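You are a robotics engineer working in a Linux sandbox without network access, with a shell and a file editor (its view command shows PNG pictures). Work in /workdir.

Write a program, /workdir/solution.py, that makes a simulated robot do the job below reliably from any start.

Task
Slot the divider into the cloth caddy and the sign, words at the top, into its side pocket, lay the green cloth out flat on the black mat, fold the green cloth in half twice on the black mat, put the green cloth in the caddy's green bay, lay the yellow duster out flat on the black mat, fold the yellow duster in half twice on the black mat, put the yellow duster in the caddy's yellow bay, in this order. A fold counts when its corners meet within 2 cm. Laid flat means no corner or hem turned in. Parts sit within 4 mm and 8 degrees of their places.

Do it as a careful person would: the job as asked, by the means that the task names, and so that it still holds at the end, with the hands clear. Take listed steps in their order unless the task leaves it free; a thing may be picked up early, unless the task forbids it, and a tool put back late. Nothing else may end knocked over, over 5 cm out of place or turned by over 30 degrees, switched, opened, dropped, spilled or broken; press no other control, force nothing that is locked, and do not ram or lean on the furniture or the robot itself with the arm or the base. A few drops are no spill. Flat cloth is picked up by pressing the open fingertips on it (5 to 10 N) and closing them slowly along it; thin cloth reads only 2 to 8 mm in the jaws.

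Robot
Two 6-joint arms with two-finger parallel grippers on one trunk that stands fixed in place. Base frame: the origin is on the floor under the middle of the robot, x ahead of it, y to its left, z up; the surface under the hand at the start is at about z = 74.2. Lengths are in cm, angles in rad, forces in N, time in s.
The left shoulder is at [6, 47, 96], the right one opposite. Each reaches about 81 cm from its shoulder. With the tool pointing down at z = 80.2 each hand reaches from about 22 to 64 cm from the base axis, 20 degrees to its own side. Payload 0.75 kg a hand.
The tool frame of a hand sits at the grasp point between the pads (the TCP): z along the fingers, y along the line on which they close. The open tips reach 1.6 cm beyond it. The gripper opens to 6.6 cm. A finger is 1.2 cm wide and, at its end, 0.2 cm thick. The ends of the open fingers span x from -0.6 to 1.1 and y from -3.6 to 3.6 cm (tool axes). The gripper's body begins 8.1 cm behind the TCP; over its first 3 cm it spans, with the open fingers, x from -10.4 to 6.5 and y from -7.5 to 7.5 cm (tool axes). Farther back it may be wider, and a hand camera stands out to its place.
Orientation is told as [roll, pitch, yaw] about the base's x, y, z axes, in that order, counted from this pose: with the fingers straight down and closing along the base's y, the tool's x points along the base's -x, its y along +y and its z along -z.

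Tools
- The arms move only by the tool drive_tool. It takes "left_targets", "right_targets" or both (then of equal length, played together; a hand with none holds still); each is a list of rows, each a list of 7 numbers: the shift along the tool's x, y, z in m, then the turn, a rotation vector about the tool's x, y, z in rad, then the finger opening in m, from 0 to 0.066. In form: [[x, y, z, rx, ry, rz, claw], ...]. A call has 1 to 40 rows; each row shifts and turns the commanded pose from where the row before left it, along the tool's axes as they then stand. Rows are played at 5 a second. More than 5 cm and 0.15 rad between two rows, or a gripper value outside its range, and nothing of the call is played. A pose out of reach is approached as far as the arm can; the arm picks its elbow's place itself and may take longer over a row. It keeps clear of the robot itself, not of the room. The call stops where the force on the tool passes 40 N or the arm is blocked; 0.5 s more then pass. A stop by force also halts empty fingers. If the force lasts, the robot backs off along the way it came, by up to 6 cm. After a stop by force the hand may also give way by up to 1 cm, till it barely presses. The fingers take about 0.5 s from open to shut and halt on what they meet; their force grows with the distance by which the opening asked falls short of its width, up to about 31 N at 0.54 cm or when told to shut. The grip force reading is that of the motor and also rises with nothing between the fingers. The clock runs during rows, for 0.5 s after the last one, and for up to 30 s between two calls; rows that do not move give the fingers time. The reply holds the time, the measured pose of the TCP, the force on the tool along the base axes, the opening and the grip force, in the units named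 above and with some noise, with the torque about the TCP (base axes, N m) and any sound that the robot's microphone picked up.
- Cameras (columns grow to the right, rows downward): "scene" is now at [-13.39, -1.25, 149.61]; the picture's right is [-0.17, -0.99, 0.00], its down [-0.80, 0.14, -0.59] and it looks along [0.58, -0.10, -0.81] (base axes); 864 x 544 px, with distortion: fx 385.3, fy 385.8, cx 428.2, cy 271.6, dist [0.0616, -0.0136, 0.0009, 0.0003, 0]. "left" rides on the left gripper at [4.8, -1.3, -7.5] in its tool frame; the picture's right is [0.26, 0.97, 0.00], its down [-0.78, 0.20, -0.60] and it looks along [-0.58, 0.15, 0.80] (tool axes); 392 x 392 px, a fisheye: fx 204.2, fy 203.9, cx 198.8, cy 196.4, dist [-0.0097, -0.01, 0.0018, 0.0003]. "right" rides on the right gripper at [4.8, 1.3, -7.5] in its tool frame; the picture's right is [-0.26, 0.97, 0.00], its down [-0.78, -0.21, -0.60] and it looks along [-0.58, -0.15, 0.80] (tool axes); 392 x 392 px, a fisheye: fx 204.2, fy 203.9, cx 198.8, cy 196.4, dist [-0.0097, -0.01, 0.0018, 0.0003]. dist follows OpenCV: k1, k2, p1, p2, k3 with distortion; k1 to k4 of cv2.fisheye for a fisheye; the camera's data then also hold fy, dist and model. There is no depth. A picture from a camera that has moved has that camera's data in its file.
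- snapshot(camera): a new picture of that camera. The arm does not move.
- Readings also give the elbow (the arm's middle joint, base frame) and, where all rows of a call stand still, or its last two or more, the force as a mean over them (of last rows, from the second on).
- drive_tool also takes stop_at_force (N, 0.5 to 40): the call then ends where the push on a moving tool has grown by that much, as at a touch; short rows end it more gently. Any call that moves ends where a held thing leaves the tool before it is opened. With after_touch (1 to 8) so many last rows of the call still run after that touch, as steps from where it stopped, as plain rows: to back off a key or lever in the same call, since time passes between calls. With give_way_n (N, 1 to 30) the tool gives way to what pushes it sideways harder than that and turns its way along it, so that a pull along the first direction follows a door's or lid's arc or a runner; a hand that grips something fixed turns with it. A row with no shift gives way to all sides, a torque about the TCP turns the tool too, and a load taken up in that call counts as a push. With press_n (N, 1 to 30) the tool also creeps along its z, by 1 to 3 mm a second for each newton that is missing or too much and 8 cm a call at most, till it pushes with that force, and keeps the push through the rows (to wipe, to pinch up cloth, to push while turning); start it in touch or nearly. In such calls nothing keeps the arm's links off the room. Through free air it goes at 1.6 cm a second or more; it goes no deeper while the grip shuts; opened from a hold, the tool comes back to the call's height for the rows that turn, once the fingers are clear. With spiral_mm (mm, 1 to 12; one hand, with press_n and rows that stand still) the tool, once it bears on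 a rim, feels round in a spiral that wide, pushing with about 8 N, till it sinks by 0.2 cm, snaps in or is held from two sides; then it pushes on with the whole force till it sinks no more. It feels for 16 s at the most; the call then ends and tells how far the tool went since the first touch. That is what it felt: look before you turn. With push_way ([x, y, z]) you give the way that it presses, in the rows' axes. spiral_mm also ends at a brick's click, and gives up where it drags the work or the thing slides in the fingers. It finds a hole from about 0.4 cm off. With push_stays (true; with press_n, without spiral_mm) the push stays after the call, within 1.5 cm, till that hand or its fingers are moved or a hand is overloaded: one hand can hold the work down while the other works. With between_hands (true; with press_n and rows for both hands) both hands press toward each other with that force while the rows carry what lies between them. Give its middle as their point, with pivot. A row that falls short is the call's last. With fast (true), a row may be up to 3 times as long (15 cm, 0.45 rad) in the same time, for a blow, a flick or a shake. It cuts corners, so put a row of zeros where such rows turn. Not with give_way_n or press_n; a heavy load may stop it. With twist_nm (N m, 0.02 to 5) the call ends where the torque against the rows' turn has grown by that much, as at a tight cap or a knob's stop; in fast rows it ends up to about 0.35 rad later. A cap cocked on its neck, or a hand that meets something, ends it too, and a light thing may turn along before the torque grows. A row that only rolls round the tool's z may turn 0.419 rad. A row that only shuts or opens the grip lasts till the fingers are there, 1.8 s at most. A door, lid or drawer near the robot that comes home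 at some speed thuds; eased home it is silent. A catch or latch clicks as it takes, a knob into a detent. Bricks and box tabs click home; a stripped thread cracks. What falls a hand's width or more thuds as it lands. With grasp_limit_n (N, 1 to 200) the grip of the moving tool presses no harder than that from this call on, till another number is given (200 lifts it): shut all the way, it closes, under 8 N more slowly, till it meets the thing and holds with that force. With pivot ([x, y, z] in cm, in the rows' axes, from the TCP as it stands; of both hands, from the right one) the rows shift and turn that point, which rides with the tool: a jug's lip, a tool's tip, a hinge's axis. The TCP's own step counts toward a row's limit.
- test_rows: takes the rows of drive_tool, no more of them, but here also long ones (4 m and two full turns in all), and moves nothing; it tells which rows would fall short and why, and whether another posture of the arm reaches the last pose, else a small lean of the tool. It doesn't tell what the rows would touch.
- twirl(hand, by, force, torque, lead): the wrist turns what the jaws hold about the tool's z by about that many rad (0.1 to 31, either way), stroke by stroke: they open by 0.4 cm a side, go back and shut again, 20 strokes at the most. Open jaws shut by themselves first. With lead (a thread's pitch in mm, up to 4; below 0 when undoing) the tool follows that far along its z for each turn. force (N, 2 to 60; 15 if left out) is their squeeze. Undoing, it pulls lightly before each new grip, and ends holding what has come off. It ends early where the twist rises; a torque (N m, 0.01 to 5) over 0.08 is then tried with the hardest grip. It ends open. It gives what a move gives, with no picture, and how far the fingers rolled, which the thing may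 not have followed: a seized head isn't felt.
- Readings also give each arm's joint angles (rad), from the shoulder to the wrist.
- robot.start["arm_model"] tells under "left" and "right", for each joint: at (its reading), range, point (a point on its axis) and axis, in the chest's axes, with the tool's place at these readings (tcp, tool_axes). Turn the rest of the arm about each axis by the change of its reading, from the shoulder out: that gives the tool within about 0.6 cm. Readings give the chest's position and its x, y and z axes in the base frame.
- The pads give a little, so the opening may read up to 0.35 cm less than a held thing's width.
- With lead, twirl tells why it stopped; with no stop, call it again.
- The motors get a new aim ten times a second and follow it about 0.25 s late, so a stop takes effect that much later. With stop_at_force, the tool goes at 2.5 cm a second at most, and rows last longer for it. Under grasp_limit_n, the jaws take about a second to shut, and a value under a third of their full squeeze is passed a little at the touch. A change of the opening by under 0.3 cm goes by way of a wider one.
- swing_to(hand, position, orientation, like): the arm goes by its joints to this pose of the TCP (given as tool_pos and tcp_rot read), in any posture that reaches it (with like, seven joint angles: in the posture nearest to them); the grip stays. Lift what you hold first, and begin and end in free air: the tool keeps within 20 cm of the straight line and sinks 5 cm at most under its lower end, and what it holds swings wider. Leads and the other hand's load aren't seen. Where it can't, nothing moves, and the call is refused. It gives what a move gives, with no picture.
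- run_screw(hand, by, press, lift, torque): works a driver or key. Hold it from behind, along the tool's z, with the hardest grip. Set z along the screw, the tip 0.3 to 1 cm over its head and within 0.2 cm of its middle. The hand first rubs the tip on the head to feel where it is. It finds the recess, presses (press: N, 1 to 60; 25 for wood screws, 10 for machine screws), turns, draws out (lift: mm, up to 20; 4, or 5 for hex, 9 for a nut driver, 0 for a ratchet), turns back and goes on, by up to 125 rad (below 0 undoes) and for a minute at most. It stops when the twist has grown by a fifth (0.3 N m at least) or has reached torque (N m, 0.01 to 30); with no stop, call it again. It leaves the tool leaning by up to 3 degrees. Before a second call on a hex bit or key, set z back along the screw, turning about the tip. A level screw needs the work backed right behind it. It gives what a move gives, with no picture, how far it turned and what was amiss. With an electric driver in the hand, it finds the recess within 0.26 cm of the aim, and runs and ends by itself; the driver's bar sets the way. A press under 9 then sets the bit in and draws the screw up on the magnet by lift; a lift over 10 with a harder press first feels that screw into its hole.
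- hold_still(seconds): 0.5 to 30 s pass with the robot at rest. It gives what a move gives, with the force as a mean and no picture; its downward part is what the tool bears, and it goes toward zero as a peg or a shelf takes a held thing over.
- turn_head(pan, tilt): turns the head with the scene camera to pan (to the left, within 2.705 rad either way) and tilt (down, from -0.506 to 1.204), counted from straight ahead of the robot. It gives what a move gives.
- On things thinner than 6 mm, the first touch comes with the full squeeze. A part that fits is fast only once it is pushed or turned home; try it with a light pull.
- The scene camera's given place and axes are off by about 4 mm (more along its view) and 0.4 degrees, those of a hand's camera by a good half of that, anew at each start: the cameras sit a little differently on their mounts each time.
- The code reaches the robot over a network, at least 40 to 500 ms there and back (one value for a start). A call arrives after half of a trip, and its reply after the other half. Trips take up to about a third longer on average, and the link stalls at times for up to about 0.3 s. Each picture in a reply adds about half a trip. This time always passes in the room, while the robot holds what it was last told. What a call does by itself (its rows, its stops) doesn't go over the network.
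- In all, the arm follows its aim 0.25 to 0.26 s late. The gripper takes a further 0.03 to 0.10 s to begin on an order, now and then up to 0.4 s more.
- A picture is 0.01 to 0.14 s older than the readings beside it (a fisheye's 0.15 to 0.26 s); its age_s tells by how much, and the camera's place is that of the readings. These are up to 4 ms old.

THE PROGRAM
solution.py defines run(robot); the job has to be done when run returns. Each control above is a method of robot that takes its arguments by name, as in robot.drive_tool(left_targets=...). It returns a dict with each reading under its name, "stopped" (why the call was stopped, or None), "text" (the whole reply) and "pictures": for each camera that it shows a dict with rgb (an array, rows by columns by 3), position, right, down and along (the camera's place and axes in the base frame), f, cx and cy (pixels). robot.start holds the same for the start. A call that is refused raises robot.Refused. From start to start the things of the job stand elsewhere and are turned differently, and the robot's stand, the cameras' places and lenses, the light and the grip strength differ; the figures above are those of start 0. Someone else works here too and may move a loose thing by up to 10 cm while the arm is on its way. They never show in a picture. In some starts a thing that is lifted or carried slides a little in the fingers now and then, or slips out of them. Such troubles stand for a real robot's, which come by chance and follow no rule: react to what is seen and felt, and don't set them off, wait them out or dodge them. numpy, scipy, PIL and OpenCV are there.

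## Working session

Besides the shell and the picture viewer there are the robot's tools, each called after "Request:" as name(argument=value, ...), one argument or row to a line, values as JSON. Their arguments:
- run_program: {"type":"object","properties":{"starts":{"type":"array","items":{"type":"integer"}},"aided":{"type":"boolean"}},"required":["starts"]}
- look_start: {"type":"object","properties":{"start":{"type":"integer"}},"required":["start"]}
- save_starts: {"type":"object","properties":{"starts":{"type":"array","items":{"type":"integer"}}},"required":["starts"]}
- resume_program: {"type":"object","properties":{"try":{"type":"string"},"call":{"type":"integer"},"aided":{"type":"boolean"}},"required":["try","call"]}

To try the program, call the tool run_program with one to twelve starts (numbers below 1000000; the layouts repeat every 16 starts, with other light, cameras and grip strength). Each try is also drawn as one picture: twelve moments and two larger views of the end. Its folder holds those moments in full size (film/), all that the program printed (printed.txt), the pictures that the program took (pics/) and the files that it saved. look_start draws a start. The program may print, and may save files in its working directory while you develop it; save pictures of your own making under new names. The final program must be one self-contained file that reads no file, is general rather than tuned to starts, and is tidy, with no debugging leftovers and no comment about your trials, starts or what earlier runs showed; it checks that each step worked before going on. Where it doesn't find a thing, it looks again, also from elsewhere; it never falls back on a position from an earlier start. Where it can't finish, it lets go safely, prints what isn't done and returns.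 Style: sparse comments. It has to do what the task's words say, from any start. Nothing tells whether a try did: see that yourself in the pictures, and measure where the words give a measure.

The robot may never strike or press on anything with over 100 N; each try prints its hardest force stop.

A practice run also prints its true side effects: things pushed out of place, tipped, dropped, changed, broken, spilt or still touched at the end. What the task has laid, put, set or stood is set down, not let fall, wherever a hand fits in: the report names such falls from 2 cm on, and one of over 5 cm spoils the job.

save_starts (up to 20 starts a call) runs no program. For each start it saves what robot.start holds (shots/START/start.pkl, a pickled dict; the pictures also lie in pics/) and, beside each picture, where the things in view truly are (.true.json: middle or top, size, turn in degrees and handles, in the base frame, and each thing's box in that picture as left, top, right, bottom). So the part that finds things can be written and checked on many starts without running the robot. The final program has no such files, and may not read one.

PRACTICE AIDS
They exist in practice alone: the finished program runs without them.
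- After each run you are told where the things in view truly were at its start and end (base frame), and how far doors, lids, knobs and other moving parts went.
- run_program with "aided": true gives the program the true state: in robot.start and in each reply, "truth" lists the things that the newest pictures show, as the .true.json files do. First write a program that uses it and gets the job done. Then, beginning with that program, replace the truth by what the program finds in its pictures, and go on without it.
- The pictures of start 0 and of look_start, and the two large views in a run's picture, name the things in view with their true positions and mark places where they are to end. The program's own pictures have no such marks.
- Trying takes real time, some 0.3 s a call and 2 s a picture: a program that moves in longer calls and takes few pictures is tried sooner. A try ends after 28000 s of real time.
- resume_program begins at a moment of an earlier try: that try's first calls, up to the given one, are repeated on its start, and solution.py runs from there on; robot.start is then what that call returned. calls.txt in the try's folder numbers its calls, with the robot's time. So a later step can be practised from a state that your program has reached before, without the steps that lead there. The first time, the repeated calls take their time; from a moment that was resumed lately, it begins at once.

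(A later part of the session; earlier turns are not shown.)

```bash
cd /workdir && wc -l src/*.py && cat src/i_fold.py
```

```text
   106 src/a_geom.py
   130 src/b_edges.py
   316 src/c_arm.py
   248 src/d_world.py
   314 src/e_plates.py
    93 src/f_outline.py
   323 src/g_hands.py
   226 src/h_spread.py
   205 src/i_fold.py
  1961 total


class Folder:
    """Folds by pinching along the middle: the halves hang together and are drawn down onto the mat."""

    def __init__(self, spreader):
        self.spreader, self.hands, self.world, self.rig = spreader, spreader.hands, spreader.world, spreader.rig
        self.colour, self.side, self.thickness = spreader.colour, spreader.side, spreader.thickness

    @staticmethod
    def box(outline, side):
        """The outline's four corners, anticlockwise, beginning with the two that lie towards side."""
        points = cv2.boxPoints(cv2.minAreaRect(outline.points.astype(np.float32)))
        points = sorted(points, key=lambda p: wrap(angle_of(p - outline.centre) - angle_of(side) - np.pi / 2))
        corners = [outline.corner_near(p, 2.0) for p in points]
        return np.array([p if c is None else c.xy for p, c in zip(points, corners)])

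    def release(self, arms, opening=2.4):
        """Opens the hands without moving the finger under the spine, and draws them back along the fingers."""
        paths = {}
        for arm in arms:
            here = arm.goal
            opened = here.shifted(here.axes[:, 1] * np.sign(here.axes[2, 1]) * opening / 2, opening)
            paths[arm] = [opened, opened.shifted(-3 * here.axes[:, 2]), opened.shifted(-4 * here.axes[:, 2] + 3 * UP, opening + 1.5)]
        self.hands.held.clear()
        self.hands.insist(paths, 8, grip_speed=4, grasp_limit_n=200)

    def middle_pinches(self, corners, inset=2.2):
        near_right, far_right, far_left, near_left = corners
        # the half that ends on top comes out longer, and the other one is to show under it
        share = 0.5 - 2.7 * self.thickness / self.side
        left, right = near_left + share * (far_left - near_left), near_right + share * (far_right - near_right)
        along = unit(left - right)
        return self.hands.together(*(self.hands.ridge_pinches(arm, at(end - arm.side * inset * along, SURFACE), -arm.side * along, 16)
                                     for arm, end in zip(self.rig.arms, (left, right))))

    def fold_once(self, outline, pinches):
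        hands, spreader, length = self.hands, self.spreader, self.side / 2 - 1.5
        span = norm(pinches[0].pose.tip - pinches[1].pose.tip) - 0.3
        hands.take(pinches, outline, self.colour, exact=True)
        DBG_note(self, 'nip1')
        facings = hands.hang(np.array([spreader.near + 6, spreader.middle, SURFACE + length + 3]), span)
        way = hands.over_edge(length, spreader.near + length - 0.5, 1.3)
        middle = max(self.world.mat.pos[1] - 3.9, -4.0)
        pairs = [hands.pair(np.array([x, middle, z]), span, facings, cant=0.45 * cant) for x, z, cant in way]
        hands.both(pairs[:1], 12, rest=3)
        hands.both(pairs[1:], 10, rest=1)
        DBG_note(self, 'laid1')
        self.release(self.rig.arms)

    def cross_pinches(self, outline):
        """Two ridges across the halved cloth, so close together that the left hand leans over the right one's camera."""
        hands, corners = self.hands, self.box(outline, heading(0.0))
        hem, along = corners[2:].mean(0), unit(left_of(corners[3] - corners[2]))
        along *= np.sign(along[0])
        depth = np.median(outline.between_rims(hem, along), 0)
        line = hem - X.bias * self.thickness * left_of(along)
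        near, far = (at(line + x * along, SURFACE + self.thickness) for x in (depth[0] + X.inset, depth[1] - X.far))
        pair = hands.together(hands.ridge_pinches(self.rig.left, near, along, 16, X.opening, (0.45, 0.55, 0.63), [0]),
                              hands.ridge_pinches(self.rig.right, far, along, 16, X.opening, (0.15, 0.07, 0.0, -0.08, -0.16, -0.24), [0]), 2.5)
        if not pair:
            raise Mishap("the cloth is out of reach")
        return pair

    def fold_again(self, outline):
        hands, arms, length = self.hands, self.rig.arms, self.side / 2 - 1.5
        near, far = pinches = self.cross_pinches(outline)
        P('M   leans', [round(float(np.arcsin(p.pose.axes[0, 2])), 2) for p in pinches], *[np.round(p.pose.tip[:2], 1) for p in pinches])
        hands.hover({near.arm: near.pose.shifted(at(-2.9 * near.along, HOVER)), far.arm: far.pose.raised(HOVER)})
        hands.reach_for(pinches, outline, self.colour, True)
        DBG_rec(self, 'touch2')
        stopped = hands.nip(pinches, (X.force, X.farforce))
        DBG_rec(self, 'nip2')
        hands.held.update({p.arm: p for p in pinches})
        hands.check(stopped)
        start = level((near.pose.tip + far.pose.tip) / 2, near.pose.tip[2], angle_of(near.along))
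        # any pull between the hands would draw the inner layer out of the fingers
        slack = max(norm(near.pose.tip - far.pose.tip) - hands.span(), 0) + X.slk
        holds = {p.arm: (start.inverse() @ p.pose).shifted([p.arm.side * slack / 2, 0, 0]) for p in pinches}

        def carried(frames):
            return {arm: [(frame @ hold).opened(0.0) for frame in frames] for arm, hold in holds.items()}

        nearest = self.spreader.near + length + 0.5
        ends = np.arange(np.clip(self.world.bay(self.colour).pos[0] + 5, nearest, nearest + X.out), nearest - 1, -1.5)
        for end, cant, y in product(ends, (0.55, 0.45, 0.35, 0.25, 0.12), np.maximum((-4, -6, -2, 0), self.world.mat.pos[1] - 5.5)):
            frames = [Pose([x, y, z], turn([0, share * (cant if x > 35 else 0.45), 0]) @ turn(-UP * np.pi / 2))
                      for x, z, share in hands.over_edge(length, end, 1.3 + 2 * self.thickness)]
            if all(arm.reaches(*path[-2:], slack=0.3) and hands.room(arm, path[-1]) > 1 for arm, path in carried(frames).items()):
                break
        P('M   bar', end, cant, y)
        lifted = start.shifted([-2, -1, length + 3 - self.thickness])
        turning = [level(lifted.pos + share ** 2 * (frames[0].pos - lifted.pos), lifted.pos[2], start.yaw - share * (np.pi / 2 + start.yaw))
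                   for share in (0.2, 0.4, 0.6, 0.8)]
        hands.carry(carried([start.raised(2.5), lifted]), 10, rest=1, grasp_limit_n=X.sq)
        self.rig.settle(*arms, within=0.4, angle=0.04, rounds=1)
        DBG_rec(self, 'lift2')
        hands.carry(carried([*turning, frames[0]]), 12, rest=3)
        DBG_rec(self, 'hang2'); DBG_shot(self, near.arm, 'hang2')
        hands.carry(carried(frames[1:]), 10, rest=1)
        DBG_rec(self, 'laid2')
        self.release(arms)

    def take_spine(self, outline, arm):
        """One fingertip holds the first fold's edge down while the other slides in under both its halves."""
        hands, corners = self.hands, self.box(outline, heading(-np.pi / 2))
        middle, along = corners[:2].mean(0), unit(corners[1] - corners[0])
        inward, opening, cant = left_of(along), X.bite + 0.9, X.scoop * self.thickness
        tip = at(middle + inward * (X.bite - opening / 2 * np.cos(cant)), SURFACE + opening / 2 * np.sin(cant))
        _, pose = next(hands.fitting(arm, tip, angle_of(along), opening, cant), (0, None))
        if pose is None:
            raise Mishap("the cloth is out of reach")
        pinch = Pinch(arm, pose, middle, 12)
        hands.reach_for([pinch], outline, self.colour, False)
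        DBG_shot(self, arm, 're1')
        stopped = hands.nip([pinch], X.scforce, {arm: at(-inward * np.cos(cant), np.sin(cant)) / 2})
        DBG_shot(self, arm, 're2'); DBG_rec(self, 'nip3')
        hands.grasped([pinch], stopped)
        P('M   spine', arm.width)
        if arm.width < 2.1 * self.thickness - 0.03:
            hands.carry({arm: arm.goal.raised(-2.0)}, 6)
            self.release([arm])
            raise Mishap("only one half of the cloth was caught")

    def stow(self, outline):
        """Draws the cloth over the caddy's rim into its bay, so low that it stays flat."""
        hands, arm, height = self.hands, self.rig.right, 1.3 + 2 * self.thickness
        self.take_spine(outline, arm)
        bay = self.world.bay(self.colour)
        x, y, _ = bay.inverse() @ arm.goal.tip
        before = min(y - 3, 13.0)
        swerve = np.clip(np.arctan2(-1.2 * x, y - before), -0.6, 0.6)
        path = [arm.reaching(bay @ tip, bay.yaw + yaw, 0.1, cant, 0.0) for *tip, yaw, cant in (
            (0.8 * x, 0.8 * y + 0.2 * before, 0.6 * X.tow, 0.5 * swerve, 0.5), (-0.2 * x, before, X.tow, swerve, 0.5),
            (-0.15 * x, 7, X.tow, 0.3 * swerve, 0.5), (-0.05 * x, -0.5, max(6, X.tow - 5.5), 0, 0.5), (0, -4.5, 4, 0, 0.4), (0, -6.1, height, 0, 0.3))]
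        P('M   stow', round(x, 1), round(y, 1), 'room', [round(hands.room(arm, p), 1) for p in path])
        hands.carry({arm: path[:3]}, 8)
        DBG_note(self, 'hang3')
        hands.carry({arm: path[3:]}, 8, rest=1)
        DBG_note(self, 'laid3')
        self.release([arm])

    def neat(self, outline, folds):
        """Whether the outline is that of the cloth so often folded, with its corners together."""
        short, long = sorted(cv2.minAreaRect(outline.points.astype(np.float32))[1])
        half = self.side / 2
        P('   neat', folds, round(short, 2), round(long, 2), round(outline.area / short / long, 3))
        if folds == 1:
            return half - 1 < short < half + X.f1 and abs(long - self.side) < 1.5 and outline.area > 0.88 * short * long
        return half - 1 < short and long < half + X.f2 and outline.area > 0.85 * short * long

    def from_above(self, xy, z):
        """The cloth around xy as the right hand sees it, or None."""
        hands, arm = self.hands, self.rig.right
        turns = (hand_axes(arm.bearing(xy), lean) for lean in np.arange(-0.15, 0.8, 0.1))
        poses = [Pose(at(xy, z) - axes @ [2.3, 1.3, 20.5], axes, OPEN) for axes in turns]
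        hands.hover({arm: next(filter(arm.reaches, poses), poses[-1])})
        view, plan = self.world.close_up(arm, learn=False), Plan(xy - 19, xy + 19, 0.25)
        found = blobs(morph(hands.seen(view, self.colour, plan, z) > 0.45, cv2.MORPH_CLOSE, 1), 700)
        outline = Outline(plan, ndi.binary_fill_holes(found[0]), z) if found else None
        DBG_above(self, view, plan, z, outline)
        return outline

    def stowed(self):
        bay = self.world.bay(self.colour)
        outline = self.from_above(bay.pos[:2], bay.pos[2] + 3 * self.thickness)
        measure(self, 'stow', outline)
        return outline is not None and self.neat(outline, 2) and np.abs(bay.inverse() @ at(outline.points, 0.0))[:, :2].max() < BAY_SIZE / 2 + 0.6

    def work(self):
        """Lays the cloth out, folds it twice and stows it; each step is checked, and a poor one is made again."""
        hands, spreader, folds, retries = self.hands, self.spreader, 0, 0
        for _ in range(X.looks):
            try:
                outline = hands.look(self.colour, 0.15 + folds * self.thickness)
                if ROBOT[0].time > X.until: raise Trouble('time')
                if folds:
                    measure(self, 'f%d' % folds, outline)
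                if folds == 2 and not self.neat(outline, 2):
                    folds, retries = 1, retries + 1
                if folds and (retries > 2 or not self.neat(outline, folds) or not self.world.on_mat(outline, 0.5)):
                    P('M   AGAIN')
                    folds = retries = 0
                if folds == 0:
                    corners = spreader.work_on(outline)
                    pinches = corners is not None and self.middle_pinches(corners)
                    if pinches:
                        folds, spreader.smoothed = 1, 0
                        self.fold_once(outline, pinches)
                    elif corners is not None:
                        spreader.open_further(outline)
                elif folds == 1:
                    folds = 2
                    self.fold_again(outline)
                else:
                    retries += 1
                    measure(self, 'f2h', self.from_above(outline.centre, SURFACE + 3 * self.thickness))
                    self.stow(outline)
                    if self.stowed() or X.once:
                        return
                    folds = 0
            except Mishap as mishap:
                P('M   mishap', ROBOT[0].n, str(mishap)[:60])
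                hands.recover() if folds else spreader.carry_on()
        raise Trouble("it is not folded and in its bay")
```

```bash
cd /workdir && cat src/g_hands.py
```

```text
BITE = 2.7
PINCH_OPENING = 4.5
HOVER = 5.0
LEANS = (0.1, 0.0, 0.2, -0.1, 0.3, -0.2, 0.4, -0.3, 0.5, -0.4, 0.6, -0.5)
DECK, DECK_SIZE = Pose([0, 0, 60]), (31, 80, 62)
HAND_BLOCKS = (((0, 0, -0.7), (2.4, 8, 4.6)), ((0, 0, -5.5), (4, 12.9, 5.2)), ((0, 0, -9.8), (7, 15, 3.4)),
               ((-6.8, 0, -11), (7.6, 6, 5.9)), ((5, 0, -7.7), (3, 5.4, 2.6)), ((0, 0, -17), (6, 7, 12)))


class Mishap(Exception):
    """The cloth slipped, or was not where it had been seen."""


class Pinch:
    """A place for the open fingertips; the hand's picture is checked within radius of point."""

    def __init__(self, arm, pose, point, radius, along=None, cost=0.0):
        self.arm, self.pose, self.point, self.radius, self.along, self.cost = arm, pose, point, radius, along, cost
        self.outer, self.offset, self.bite = 0.0, 0.0, BITE


def gap(*hands):
    """Clearance between two hands, each given as its arm and pose."""
    return min(box_distance(pose @ arm.body(pose.grip), other @ Pose(centre), size)
               for (arm, pose), (_, other) in (hands, hands[::-1]) for centre, size in HAND_BLOCKS)


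def cant_towards(direction, facing, cant):
    return cant * np.sign(direction @ left_of(heading(facing)))


class Hands:
    """Seeing, pinching, carrying and letting go of cloth."""

    def __init__(self, world):
        self.world, self.rig = world, world.rig
        self.held, self.missed = {}, []

    def seen(self, view, colour, plan, z):
        return sample(cloth_share(view, colour), view.project(at(plan.xy, z)), np.nan)

    def outline(self, colour, height=0.15):
        """The cloth as the head sees it, or None."""
        world, plan = self.world, self.world.plan
        view = world.overview()
        world.track_caddy(view)
        label = plan.fill(rectangle(world.bay(colour), LABEL_SIZE, 0.8))
        mask = (self.seen(view, colour, plan, SURFACE + height) > 0.45) & ~label
        for blob in blobs(morph(mask, cv2.MORPH_CLOSE, 1), 700):
            if world.table[blob].mean() > 0.4:
                return Outline(plan, ndi.binary_fill_holes(blob), SURFACE + height)
        return None

    def look(self, colour, height=0.15):
        self.stand_by()
        outline = self.outline(colour, height)
        if outline is None and not self.held:
            self.rig.park()
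            for pan, tilt in ((0.0, 0.0), (0.45, 0.0), (-0.45, 0.0), (0.0, 0.25)):
                self.world.glance(pan, tilt)
                outline = outline or self.outline(colour, height)
            self.world.glance(0.0, 0.0)
        DBG_look(self, colour, outline)
        if outline is None:
            raise Mishap("the cloth is not in sight")
        return outline

    def room(self, arm, pose):
        """Clearance of a hand from the caddy, what stands in it, the wall and the robot."""
        world, points = self.world, pose @ arm.body(pose.grip)
        plates = [plate.distance(points, world.caddy @ plate.seat) for plate in world.fitted]
        return min(plates + [world.caddy_gap(points), world.mat.pos[0] + 30 - points[:, 0].max(), box_distance(points, DECK, DECK_SIZE)])

    def fitting(self, arm, tip, yaw, opening, cant=0.0, leans=LEANS):
        """Poses with the open fingertips at tip that the arm reaches and has room for."""
        other, fingers = self.rig.other(arm), tip + np.outer(np.linspace(-0.5, 0.5, 7) * opening, at(left_of(heading(yaw)), 0.0))
        if self.world.caddy_gap(fingers) < 0.8:
            return
        for lean in leans:
            pose = tips_at(tip, hand_axes(yaw, lean, cant), opening)
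            if arm.reaches(pose.raised(-0.7), pose, slack=X.slack) and arm.reaches(pose.raised(HOVER + 1), slack=X.slack - 0.4) and self.room(arm, pose) > 0.8:
                if other not in self.held or gap((arm, pose), (other, other.goal.opened(0.0))) > 3.0:
                    yield abs(lean - 0.05) + 0.1 * abs(arm.roll(pose)), pose

    def edge_pinches(self, arm, outline, corner, ahead, offsets=(1.5, 2.2, 3.0, 4.0, 5.0)):
        """Ways of pinching an edge beside a corner with one fingertip on the cloth, the best first."""
        along = corner.ahead if ahead else corner.behind
        found = []
        for skew in (0, 0.2, -0.2, 0.4, -0.4):
            across = heading(angle_of(along) + skew + (np.pi / 2 if ahead else -np.pi / 2))
            for offset in offsets:
                rim = outline.rim(corner.xy + offset * along, across)
                if rim is not None and outline.inside(rim + BITE * across) > 1.0:
                    break
            else:
                continue
            tip = at(rim + (BITE - PINCH_OPENING / 2) * across, SURFACE)
            if box_distance(tip[None], self.world.caddy, TRAY_SIZE) < 0 or tip[0] < self.world.edge + 2:
                continue
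            extra = 2 * abs(skew) + 0.3 * abs(offset - offsets[0]) + sum(norm(rim - spot) < 3 for spot in self.missed)
            for flip in (0, np.pi):
                for cost, pose in islice(self.fitting(arm, tip, angle_of(along) + skew + flip, PINCH_OPENING), 4):
                    pinch = Pinch(arm, pose, rim, 5.5, heading(angle_of(along) + skew), cost + extra + 0.1 * flip)
                    pinch.outer, pinch.offset = -np.sign(across @ pose.axes[:2, 1]), offset
                    found.append(pinch)
        return sorted(found, key=lambda p: p.cost)

    def ridge_pinches(self, arm, tip, along, radius, opening=4.0, leans=LEANS, flips=(0, np.pi), cant=0.0):
        """Ways of raising a ridge that runs through tip, with both fingertips on the cloth, the best first."""
        found = [Pinch(arm, pose, tip[:2], radius, along, cost + 0.1 * flip) for flip in flips
                 for cost, pose in islice(self.fitting(arm, tip, angle_of(along) + flip, opening, cant * np.cos(flip), leans), 5)]
        return sorted(found, key=lambda p: p.cost)

    @staticmethod
    def together(first, second, least=3.5):
        pairs = sorted(product(first[:12], second[:12]), key=lambda p: p[0].cost + p[1].cost)
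        return next((list(pair) for pair in pairs if gap(*((p.arm, p.pose) for p in pair)) > least), None)

    def hover(self, poses, height=SURFACE + 12):
        """Brings hands to poses by a way above the things on the table."""
        paths = {}
        for arm, pose in poses.items():
            here = arm.goal
            far = norm((here.pos - pose.pos)[:2]) > 3 or abs(wrap(here.facing - pose.facing)) > 0.5
            away = here.raised(far * max(height - here.tip[2], 0), arm.aim.grip)
            above = (pose.raised(far * max(z - pose.tip[2], 0)) for z in height - np.arange(8))
            paths[arm] = [away if arm.reaches(away) else arm.reaching(away.tip, away.facing, grip=away.grip),
                          next(filter(arm.reaches, above), pose), pose]
        self.carry(paths, 24, rest=1)

    def locate(self, pinch, outline, colour, follow):
        """How far the hand is to move by its own picture; unless it is to follow the cloth, that is only checked."""
        arm, point = pinch.arm, pinch.point
        view = self.world.close_up(arm, learn=False)
        own = view.tool.twist_to(arm.pose) * [1, 1, 0, 0, 0, 1]
        if not pinch.radius:
            return own
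        other = self.rig.other(arm)
        body = other.pose @ other.body(other.width)
        body = body[(body - view.pos) @ view.axes[:, 2] > 1]
        if len(body) > 2:
            cv2.fillConvexPoly(view.classes, cv2.convexHull(view.project(body).astype(np.int32)), 0)
        patch = Plan(point - pinch.radius, point + pinch.radius, 0.2 + pinch.radius / 100)
        share = self.seen(view, colour, patch, outline.z)
        known = np.isfinite(share) & (np.linalg.norm(patch.xy - point, axis=-1) < pinch.radius)
        known &= np.abs(outline.inside(patch.xy)) < (5.5 if pinch.radius < 6 else 2.0)
        if known.sum() < 200:
            return own
        shift = np.zeros(2)
        for step, count in ((0.3, 8), (0.06, 4)):
            shifts = shift + step * np.array(list(product(range(-count, count + 1), repeat=2)))
            expected = np.clip(0.5 + 3 * outline.inside(patch.xy[known] - shifts[:, None]), 0, 1)
            misfit = np.abs(expected - share[known]).mean(1) + 0.008 * (shifts ** 2).sum(1)
            shift = shifts[misfit.argmin()]
        P('   locate', arm.name, shift, own[:2], view.fitted, round(misfit.min(), 3), known.sum()); DBG_aim(view, point, outline, shift)
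        if misfit.min() > 0.25 - 0.05 * follow or norm(shift) > (2.6 if follow and misfit.min() < 0.12 else 1.8):
            self.missed.append(point)
            raise Mishap("the cloth is not where it was seen")
        return own + np.r_[shift, 0, 0, 0, 0] * follow

    def reach_for(self, pinches, outline, colour, exact):
        """Brings the open fingertips onto the cloth."""
        self.hover({p.arm: p.pose.raised(HOVER) for p in pinches})
        for p in pinches:
            p.pose = p.pose.twisted(self.locate(p, outline, colour, not exact))
        self.carry({p.arm: p.pose.raised(1.5) for p in pinches}, 10, rest=1)
        self.rig.settle(*(p.arm for p in pinches), within=0.2, angle=0.012 if exact else 0.025, rounds=2 + exact, weights=(1, 1, 0.4))
        self.carry({p.arm: p.pose.raised(-0.3) for p in pinches}, 4)
        for _ in range(3 * exact):
            misses = {p: at(p.pose.tip - p.arm.pose.tip, 0.0) for p in pinches}
            P('   touch', [np.r_[miss @ p.pose.axes[:, 1], norm(miss)] for p, miss in misses.items()])
            off = [p for p, miss in misses.items() if abs(miss @ p.pose.axes[:, 1]) > 0.08 or norm(miss) > 0.5]
            if not off:
                break
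            self.carry({p.arm: p.pose.raised(1.5) for p in off}, 8)
            for p in off:
                p.arm.trim[:3] += 0.8 * misses[p]
            self.carry({p.arm: [p.pose.raised(1.5), p.pose.raised(-0.3)] for p in off}, 4)

    def rub(self, arms, openings, force, shifts=None):
        """Presses the fingertips down while they open or close."""
        forces = dict(zip(arms, np.broadcast_to(force, len(arms))))
        touch = {arm: arm.aim.raised(arm.read.pos[2] - arm.aim.pos[2]) for arm in arms}
        stopped = self.rig.play({arm: [Pose(p.pos, p.axes, p.grip, (forces[arm] + 2) * k) for k in (0.4, 0.7, 1, 1)] for arm, p in touch.items()},
                                grasp_limit_n=200)
        rows = {}
        for arm, p in touch.items():
            push, way = forces[arm] + 2 + np.clip(forces[arm] - arm.force[2], -5, 5), np.zeros(3) if shifts is None else shifts[arm]
            # the slight sway keeps the rows at their pace
            rows[arm] = [Pose(p.pos + p.axes[:, 0] * 0.012 * (k % 2) + way * (grip - openings[0]), p.axes, grip, push) for k, grip in enumerate(openings)]
        return stopped or self.rig.play(rows)

    def nip(self, pinches, force, shifts=None):
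        """Closes the fingertips along the cloth, going on if it springs free on the way."""
        arms, opening = [p.arm for p in pinches], pinches[0].pose.grip
        for _ in range(3):
            stopped = self.rub(arms, np.r_[np.linspace(opening, 0, int(2 * opening) + 2), 0, 0], force, shifts)
            opening = min(arm.width for arm in arms)
            if "left the tool" not in (stopped or "") or opening < 0.1:
                break
        return stopped

    def take(self, pinches, outline, colour, force=11.0, exact=False):
        self.reach_for(pinches, outline, colour, exact)
        self.grasped(pinches, self.nip(pinches, force))

    def grasped(self, pinches, stopped):
        for p in pinches:
            P('   pinched', p.arm.name, p.arm.width, 'at', p.point, p.arm.pose.tip - p.pose.tip, p.arm.force, ROBOT[0].time)
            self.held[p.arm] = p
        self.missed += [p.point for p in pinches]
        self.check(stopped)
        self.carry({p.arm: p.arm.pose.raised(2.5, 0.0) for p in pinches}, 8)
        self.missed = []

    def check(self, stopped):
        lost = [arm for arm in self.held if arm.width < 0.05 or "left the tool" in (stopped or "") and f"({arm.name} hand)" in stopped]
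        for arm in lost:
            del self.held[arm]
        if lost or stopped:
            raise Mishap("the cloth slipped" if lost else stopped)

    def carry(self, paths, speed, **options):
        self.check(self.rig.move(paths, speed, **options))

    def insist(self, paths, speed, **options):
        """A motion that is taken up again after a stop."""
        for _ in range(3):
            if not self.rig.move(paths, speed, **options):
                break

    def let_go(self, *arms):
        """Sets pinched edges down: the inner fingertip stays while the outer one strokes the hem out."""
        if not arms:
            return
        self.rig.move({arm: arm.goal.raised(SURFACE + 0.1 + 0.3 * arm.width - arm.goal.tip[2]) for arm in arms}, 8, stop_at_force=18)
        paths = {}
        for arm in arms:
            here, pinch = arm.goal, self.held.pop(arm)
            opening = pinch.bite + 0.8
            opened = here.shifted((unit(at(here.axes[:, 1], 0.0)) * pinch.outer + UP * abs(here.axes[2, 1])) * opening / 2, opening)
            paths[arm] = [opened, opened.raised(2.5), opened.raised(5.0, 6.0)]
        self.insist(paths, 10, grip_speed=4.5)

    def stroke(self, pinches, outline, colour):
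        """Smooths corners: the inner fingertip holds the cloth while the outer one slides out over the corner."""
        arms = [p.arm for p in pinches]
        self.reach_for(pinches, outline, colour, False)
        self.rub(arms, np.r_[0.6, 0.6, np.linspace(0.6, 6.2, 9), 6.2], X.iron, {p.arm: p.pose.axes[:, 1] * np.sign(p.pose.axes[:2, 1] @ p.along) / 2 for p in pinches})
        self.insist({arm: arm.goal.raised(4.0) for arm in arms}, 10)

    def lift_free(self):
        paths = {arm: [arm.goal.raised(0.5, max(arm.aim.grip, 3.0)), arm.goal.raised(max(SURFACE + 8 - arm.goal.tip[2], 0.5), PINCH_OPENING)]
                 for arm in self.rig.arms if arm not in self.held}
        if paths:
            self.insist(paths, 10)

    def recover(self):
        """Sets down on the mat whatever is still held."""
        mat = self.world.mat.pos
        self.lift_free()
        for attempt in range(2):
            try:
                self.stand_by()
                paths = {}
                for arm in self.held:
                    here, end = arm.goal, mat[:2] + (4, arm.side * (12 if len(self.held) > 1 else 3))
                    if here.tip[2] > SURFACE + 3.5 or box_distance(here.tip[None], self.world.mat, (*MAT_SIZE, 9)) > 0:
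                        paths[arm] = [arm.reaching(at(xy, z), here.facing, 0.1, grip=0.0) for xy, z in
                                      ((here.tip, max(here.tip[2], SURFACE + 18)), (end - (12, 0), SURFACE + 22), (end, SURFACE + 2))]
                if paths:
                    self.carry(paths, 15)
                break
            except Mishap:
                continue
        self.let_go(*self.held)

    def stand_by(self):
        """Takes the free hands out of the head's view of the mat."""
        poses = {}
        for arm in self.rig.arms:
            pose = tips_at(np.array([self.world.mat.pos[0] - 11, arm.side * 36, SURFACE + 19]), hand_axes(-arm.side * 1.0), PINCH_OPENING)
            if arm not in self.held and norm(arm.goal.pos - pose.pos) > 3:
                poses[arm] = pose
        if poses:
            self.hover(poses)

    def pair(self, middle, span, facings, angle=np.pi / 2, cant=0.0):
        """Poses of both hands holding a line; cant turns the fingers towards the robot."""
        reach, poses = at(heading(angle), 0.0) * span / 2, []
        for arm, facing in zip(self.rig.arms, facings):
            lean = (0.15 + max(24 - span, 0) * 0.045) * np.cos(facing - angle - (arm.side + 1) * np.pi / 2)
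            poses.append(arm.reaching(middle + arm.side * reach, facing, lean, cant_towards(-heading(0.0), facing, cant), 0.0, 1.3))
        return poses

    def both(self, pairs, speed, **options):
        self.carry(dict(zip(self.rig.arms, zip(*pairs))), speed, **options)

    def span(self):
        return norm(self.rig.left.pose.tip - self.rig.right.pose.tip)

    def hang(self, middle, span):
        """Lifts what both hands hold and brings it across in front of the robot; gives the hands' headings."""
        arms = self.rig.arms
        a, b = (arm.goal.tip for arm in arms)
        start, angle = (a + b) / 2, angle_of(a - b)
        facings, turns = np.array([arm.goal.facing for arm in arms]), np.zeros(2)
        for k, arm in enumerate(arms):
            # each hand turns its part of the cloth towards the other hand, the way that its last joint allows
            end = wrap(facings[k] - arm.side * np.pi / 2 - angle_of(self.held[arm].along) - arm.bearing(middle))
            turns[k] = end - wrap(facings[k] - arm.bearing(arm.goal.pos)) + arm.bearing(middle) - arm.bearing(arm.goal.pos)
        self.both([self.pair(at(start + (middle - start) * share, start[2] + (middle[2] - start[2]) * rise), span,
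                             facings + turns * share, angle + wrap(np.pi / 2 - angle) * share)
                   for share, rise in ((0.05, 0.3), (0.2, 0.6), (0.5, 0.85), (0.8, 0.97), (1, 1))], 18, rest=1)
        return facings + turns

    def over_edge(self, length, end, height):
        """Way (x, z, share of the cant) that draws a hanging cloth over the table's edge, which combs it straight."""
        edge, low = self.world.edge, max(0.45 * length, 6.5)
        return [(x, SURFACE + z, cant) for x, z, cant in (
            (edge - 3.5, length + 3, 0.5), (edge - 3.5, low, 1), (edge + 4, 0.6 * low, 1), (end - 4, height + 1, 1), (end, height, 1))]
```

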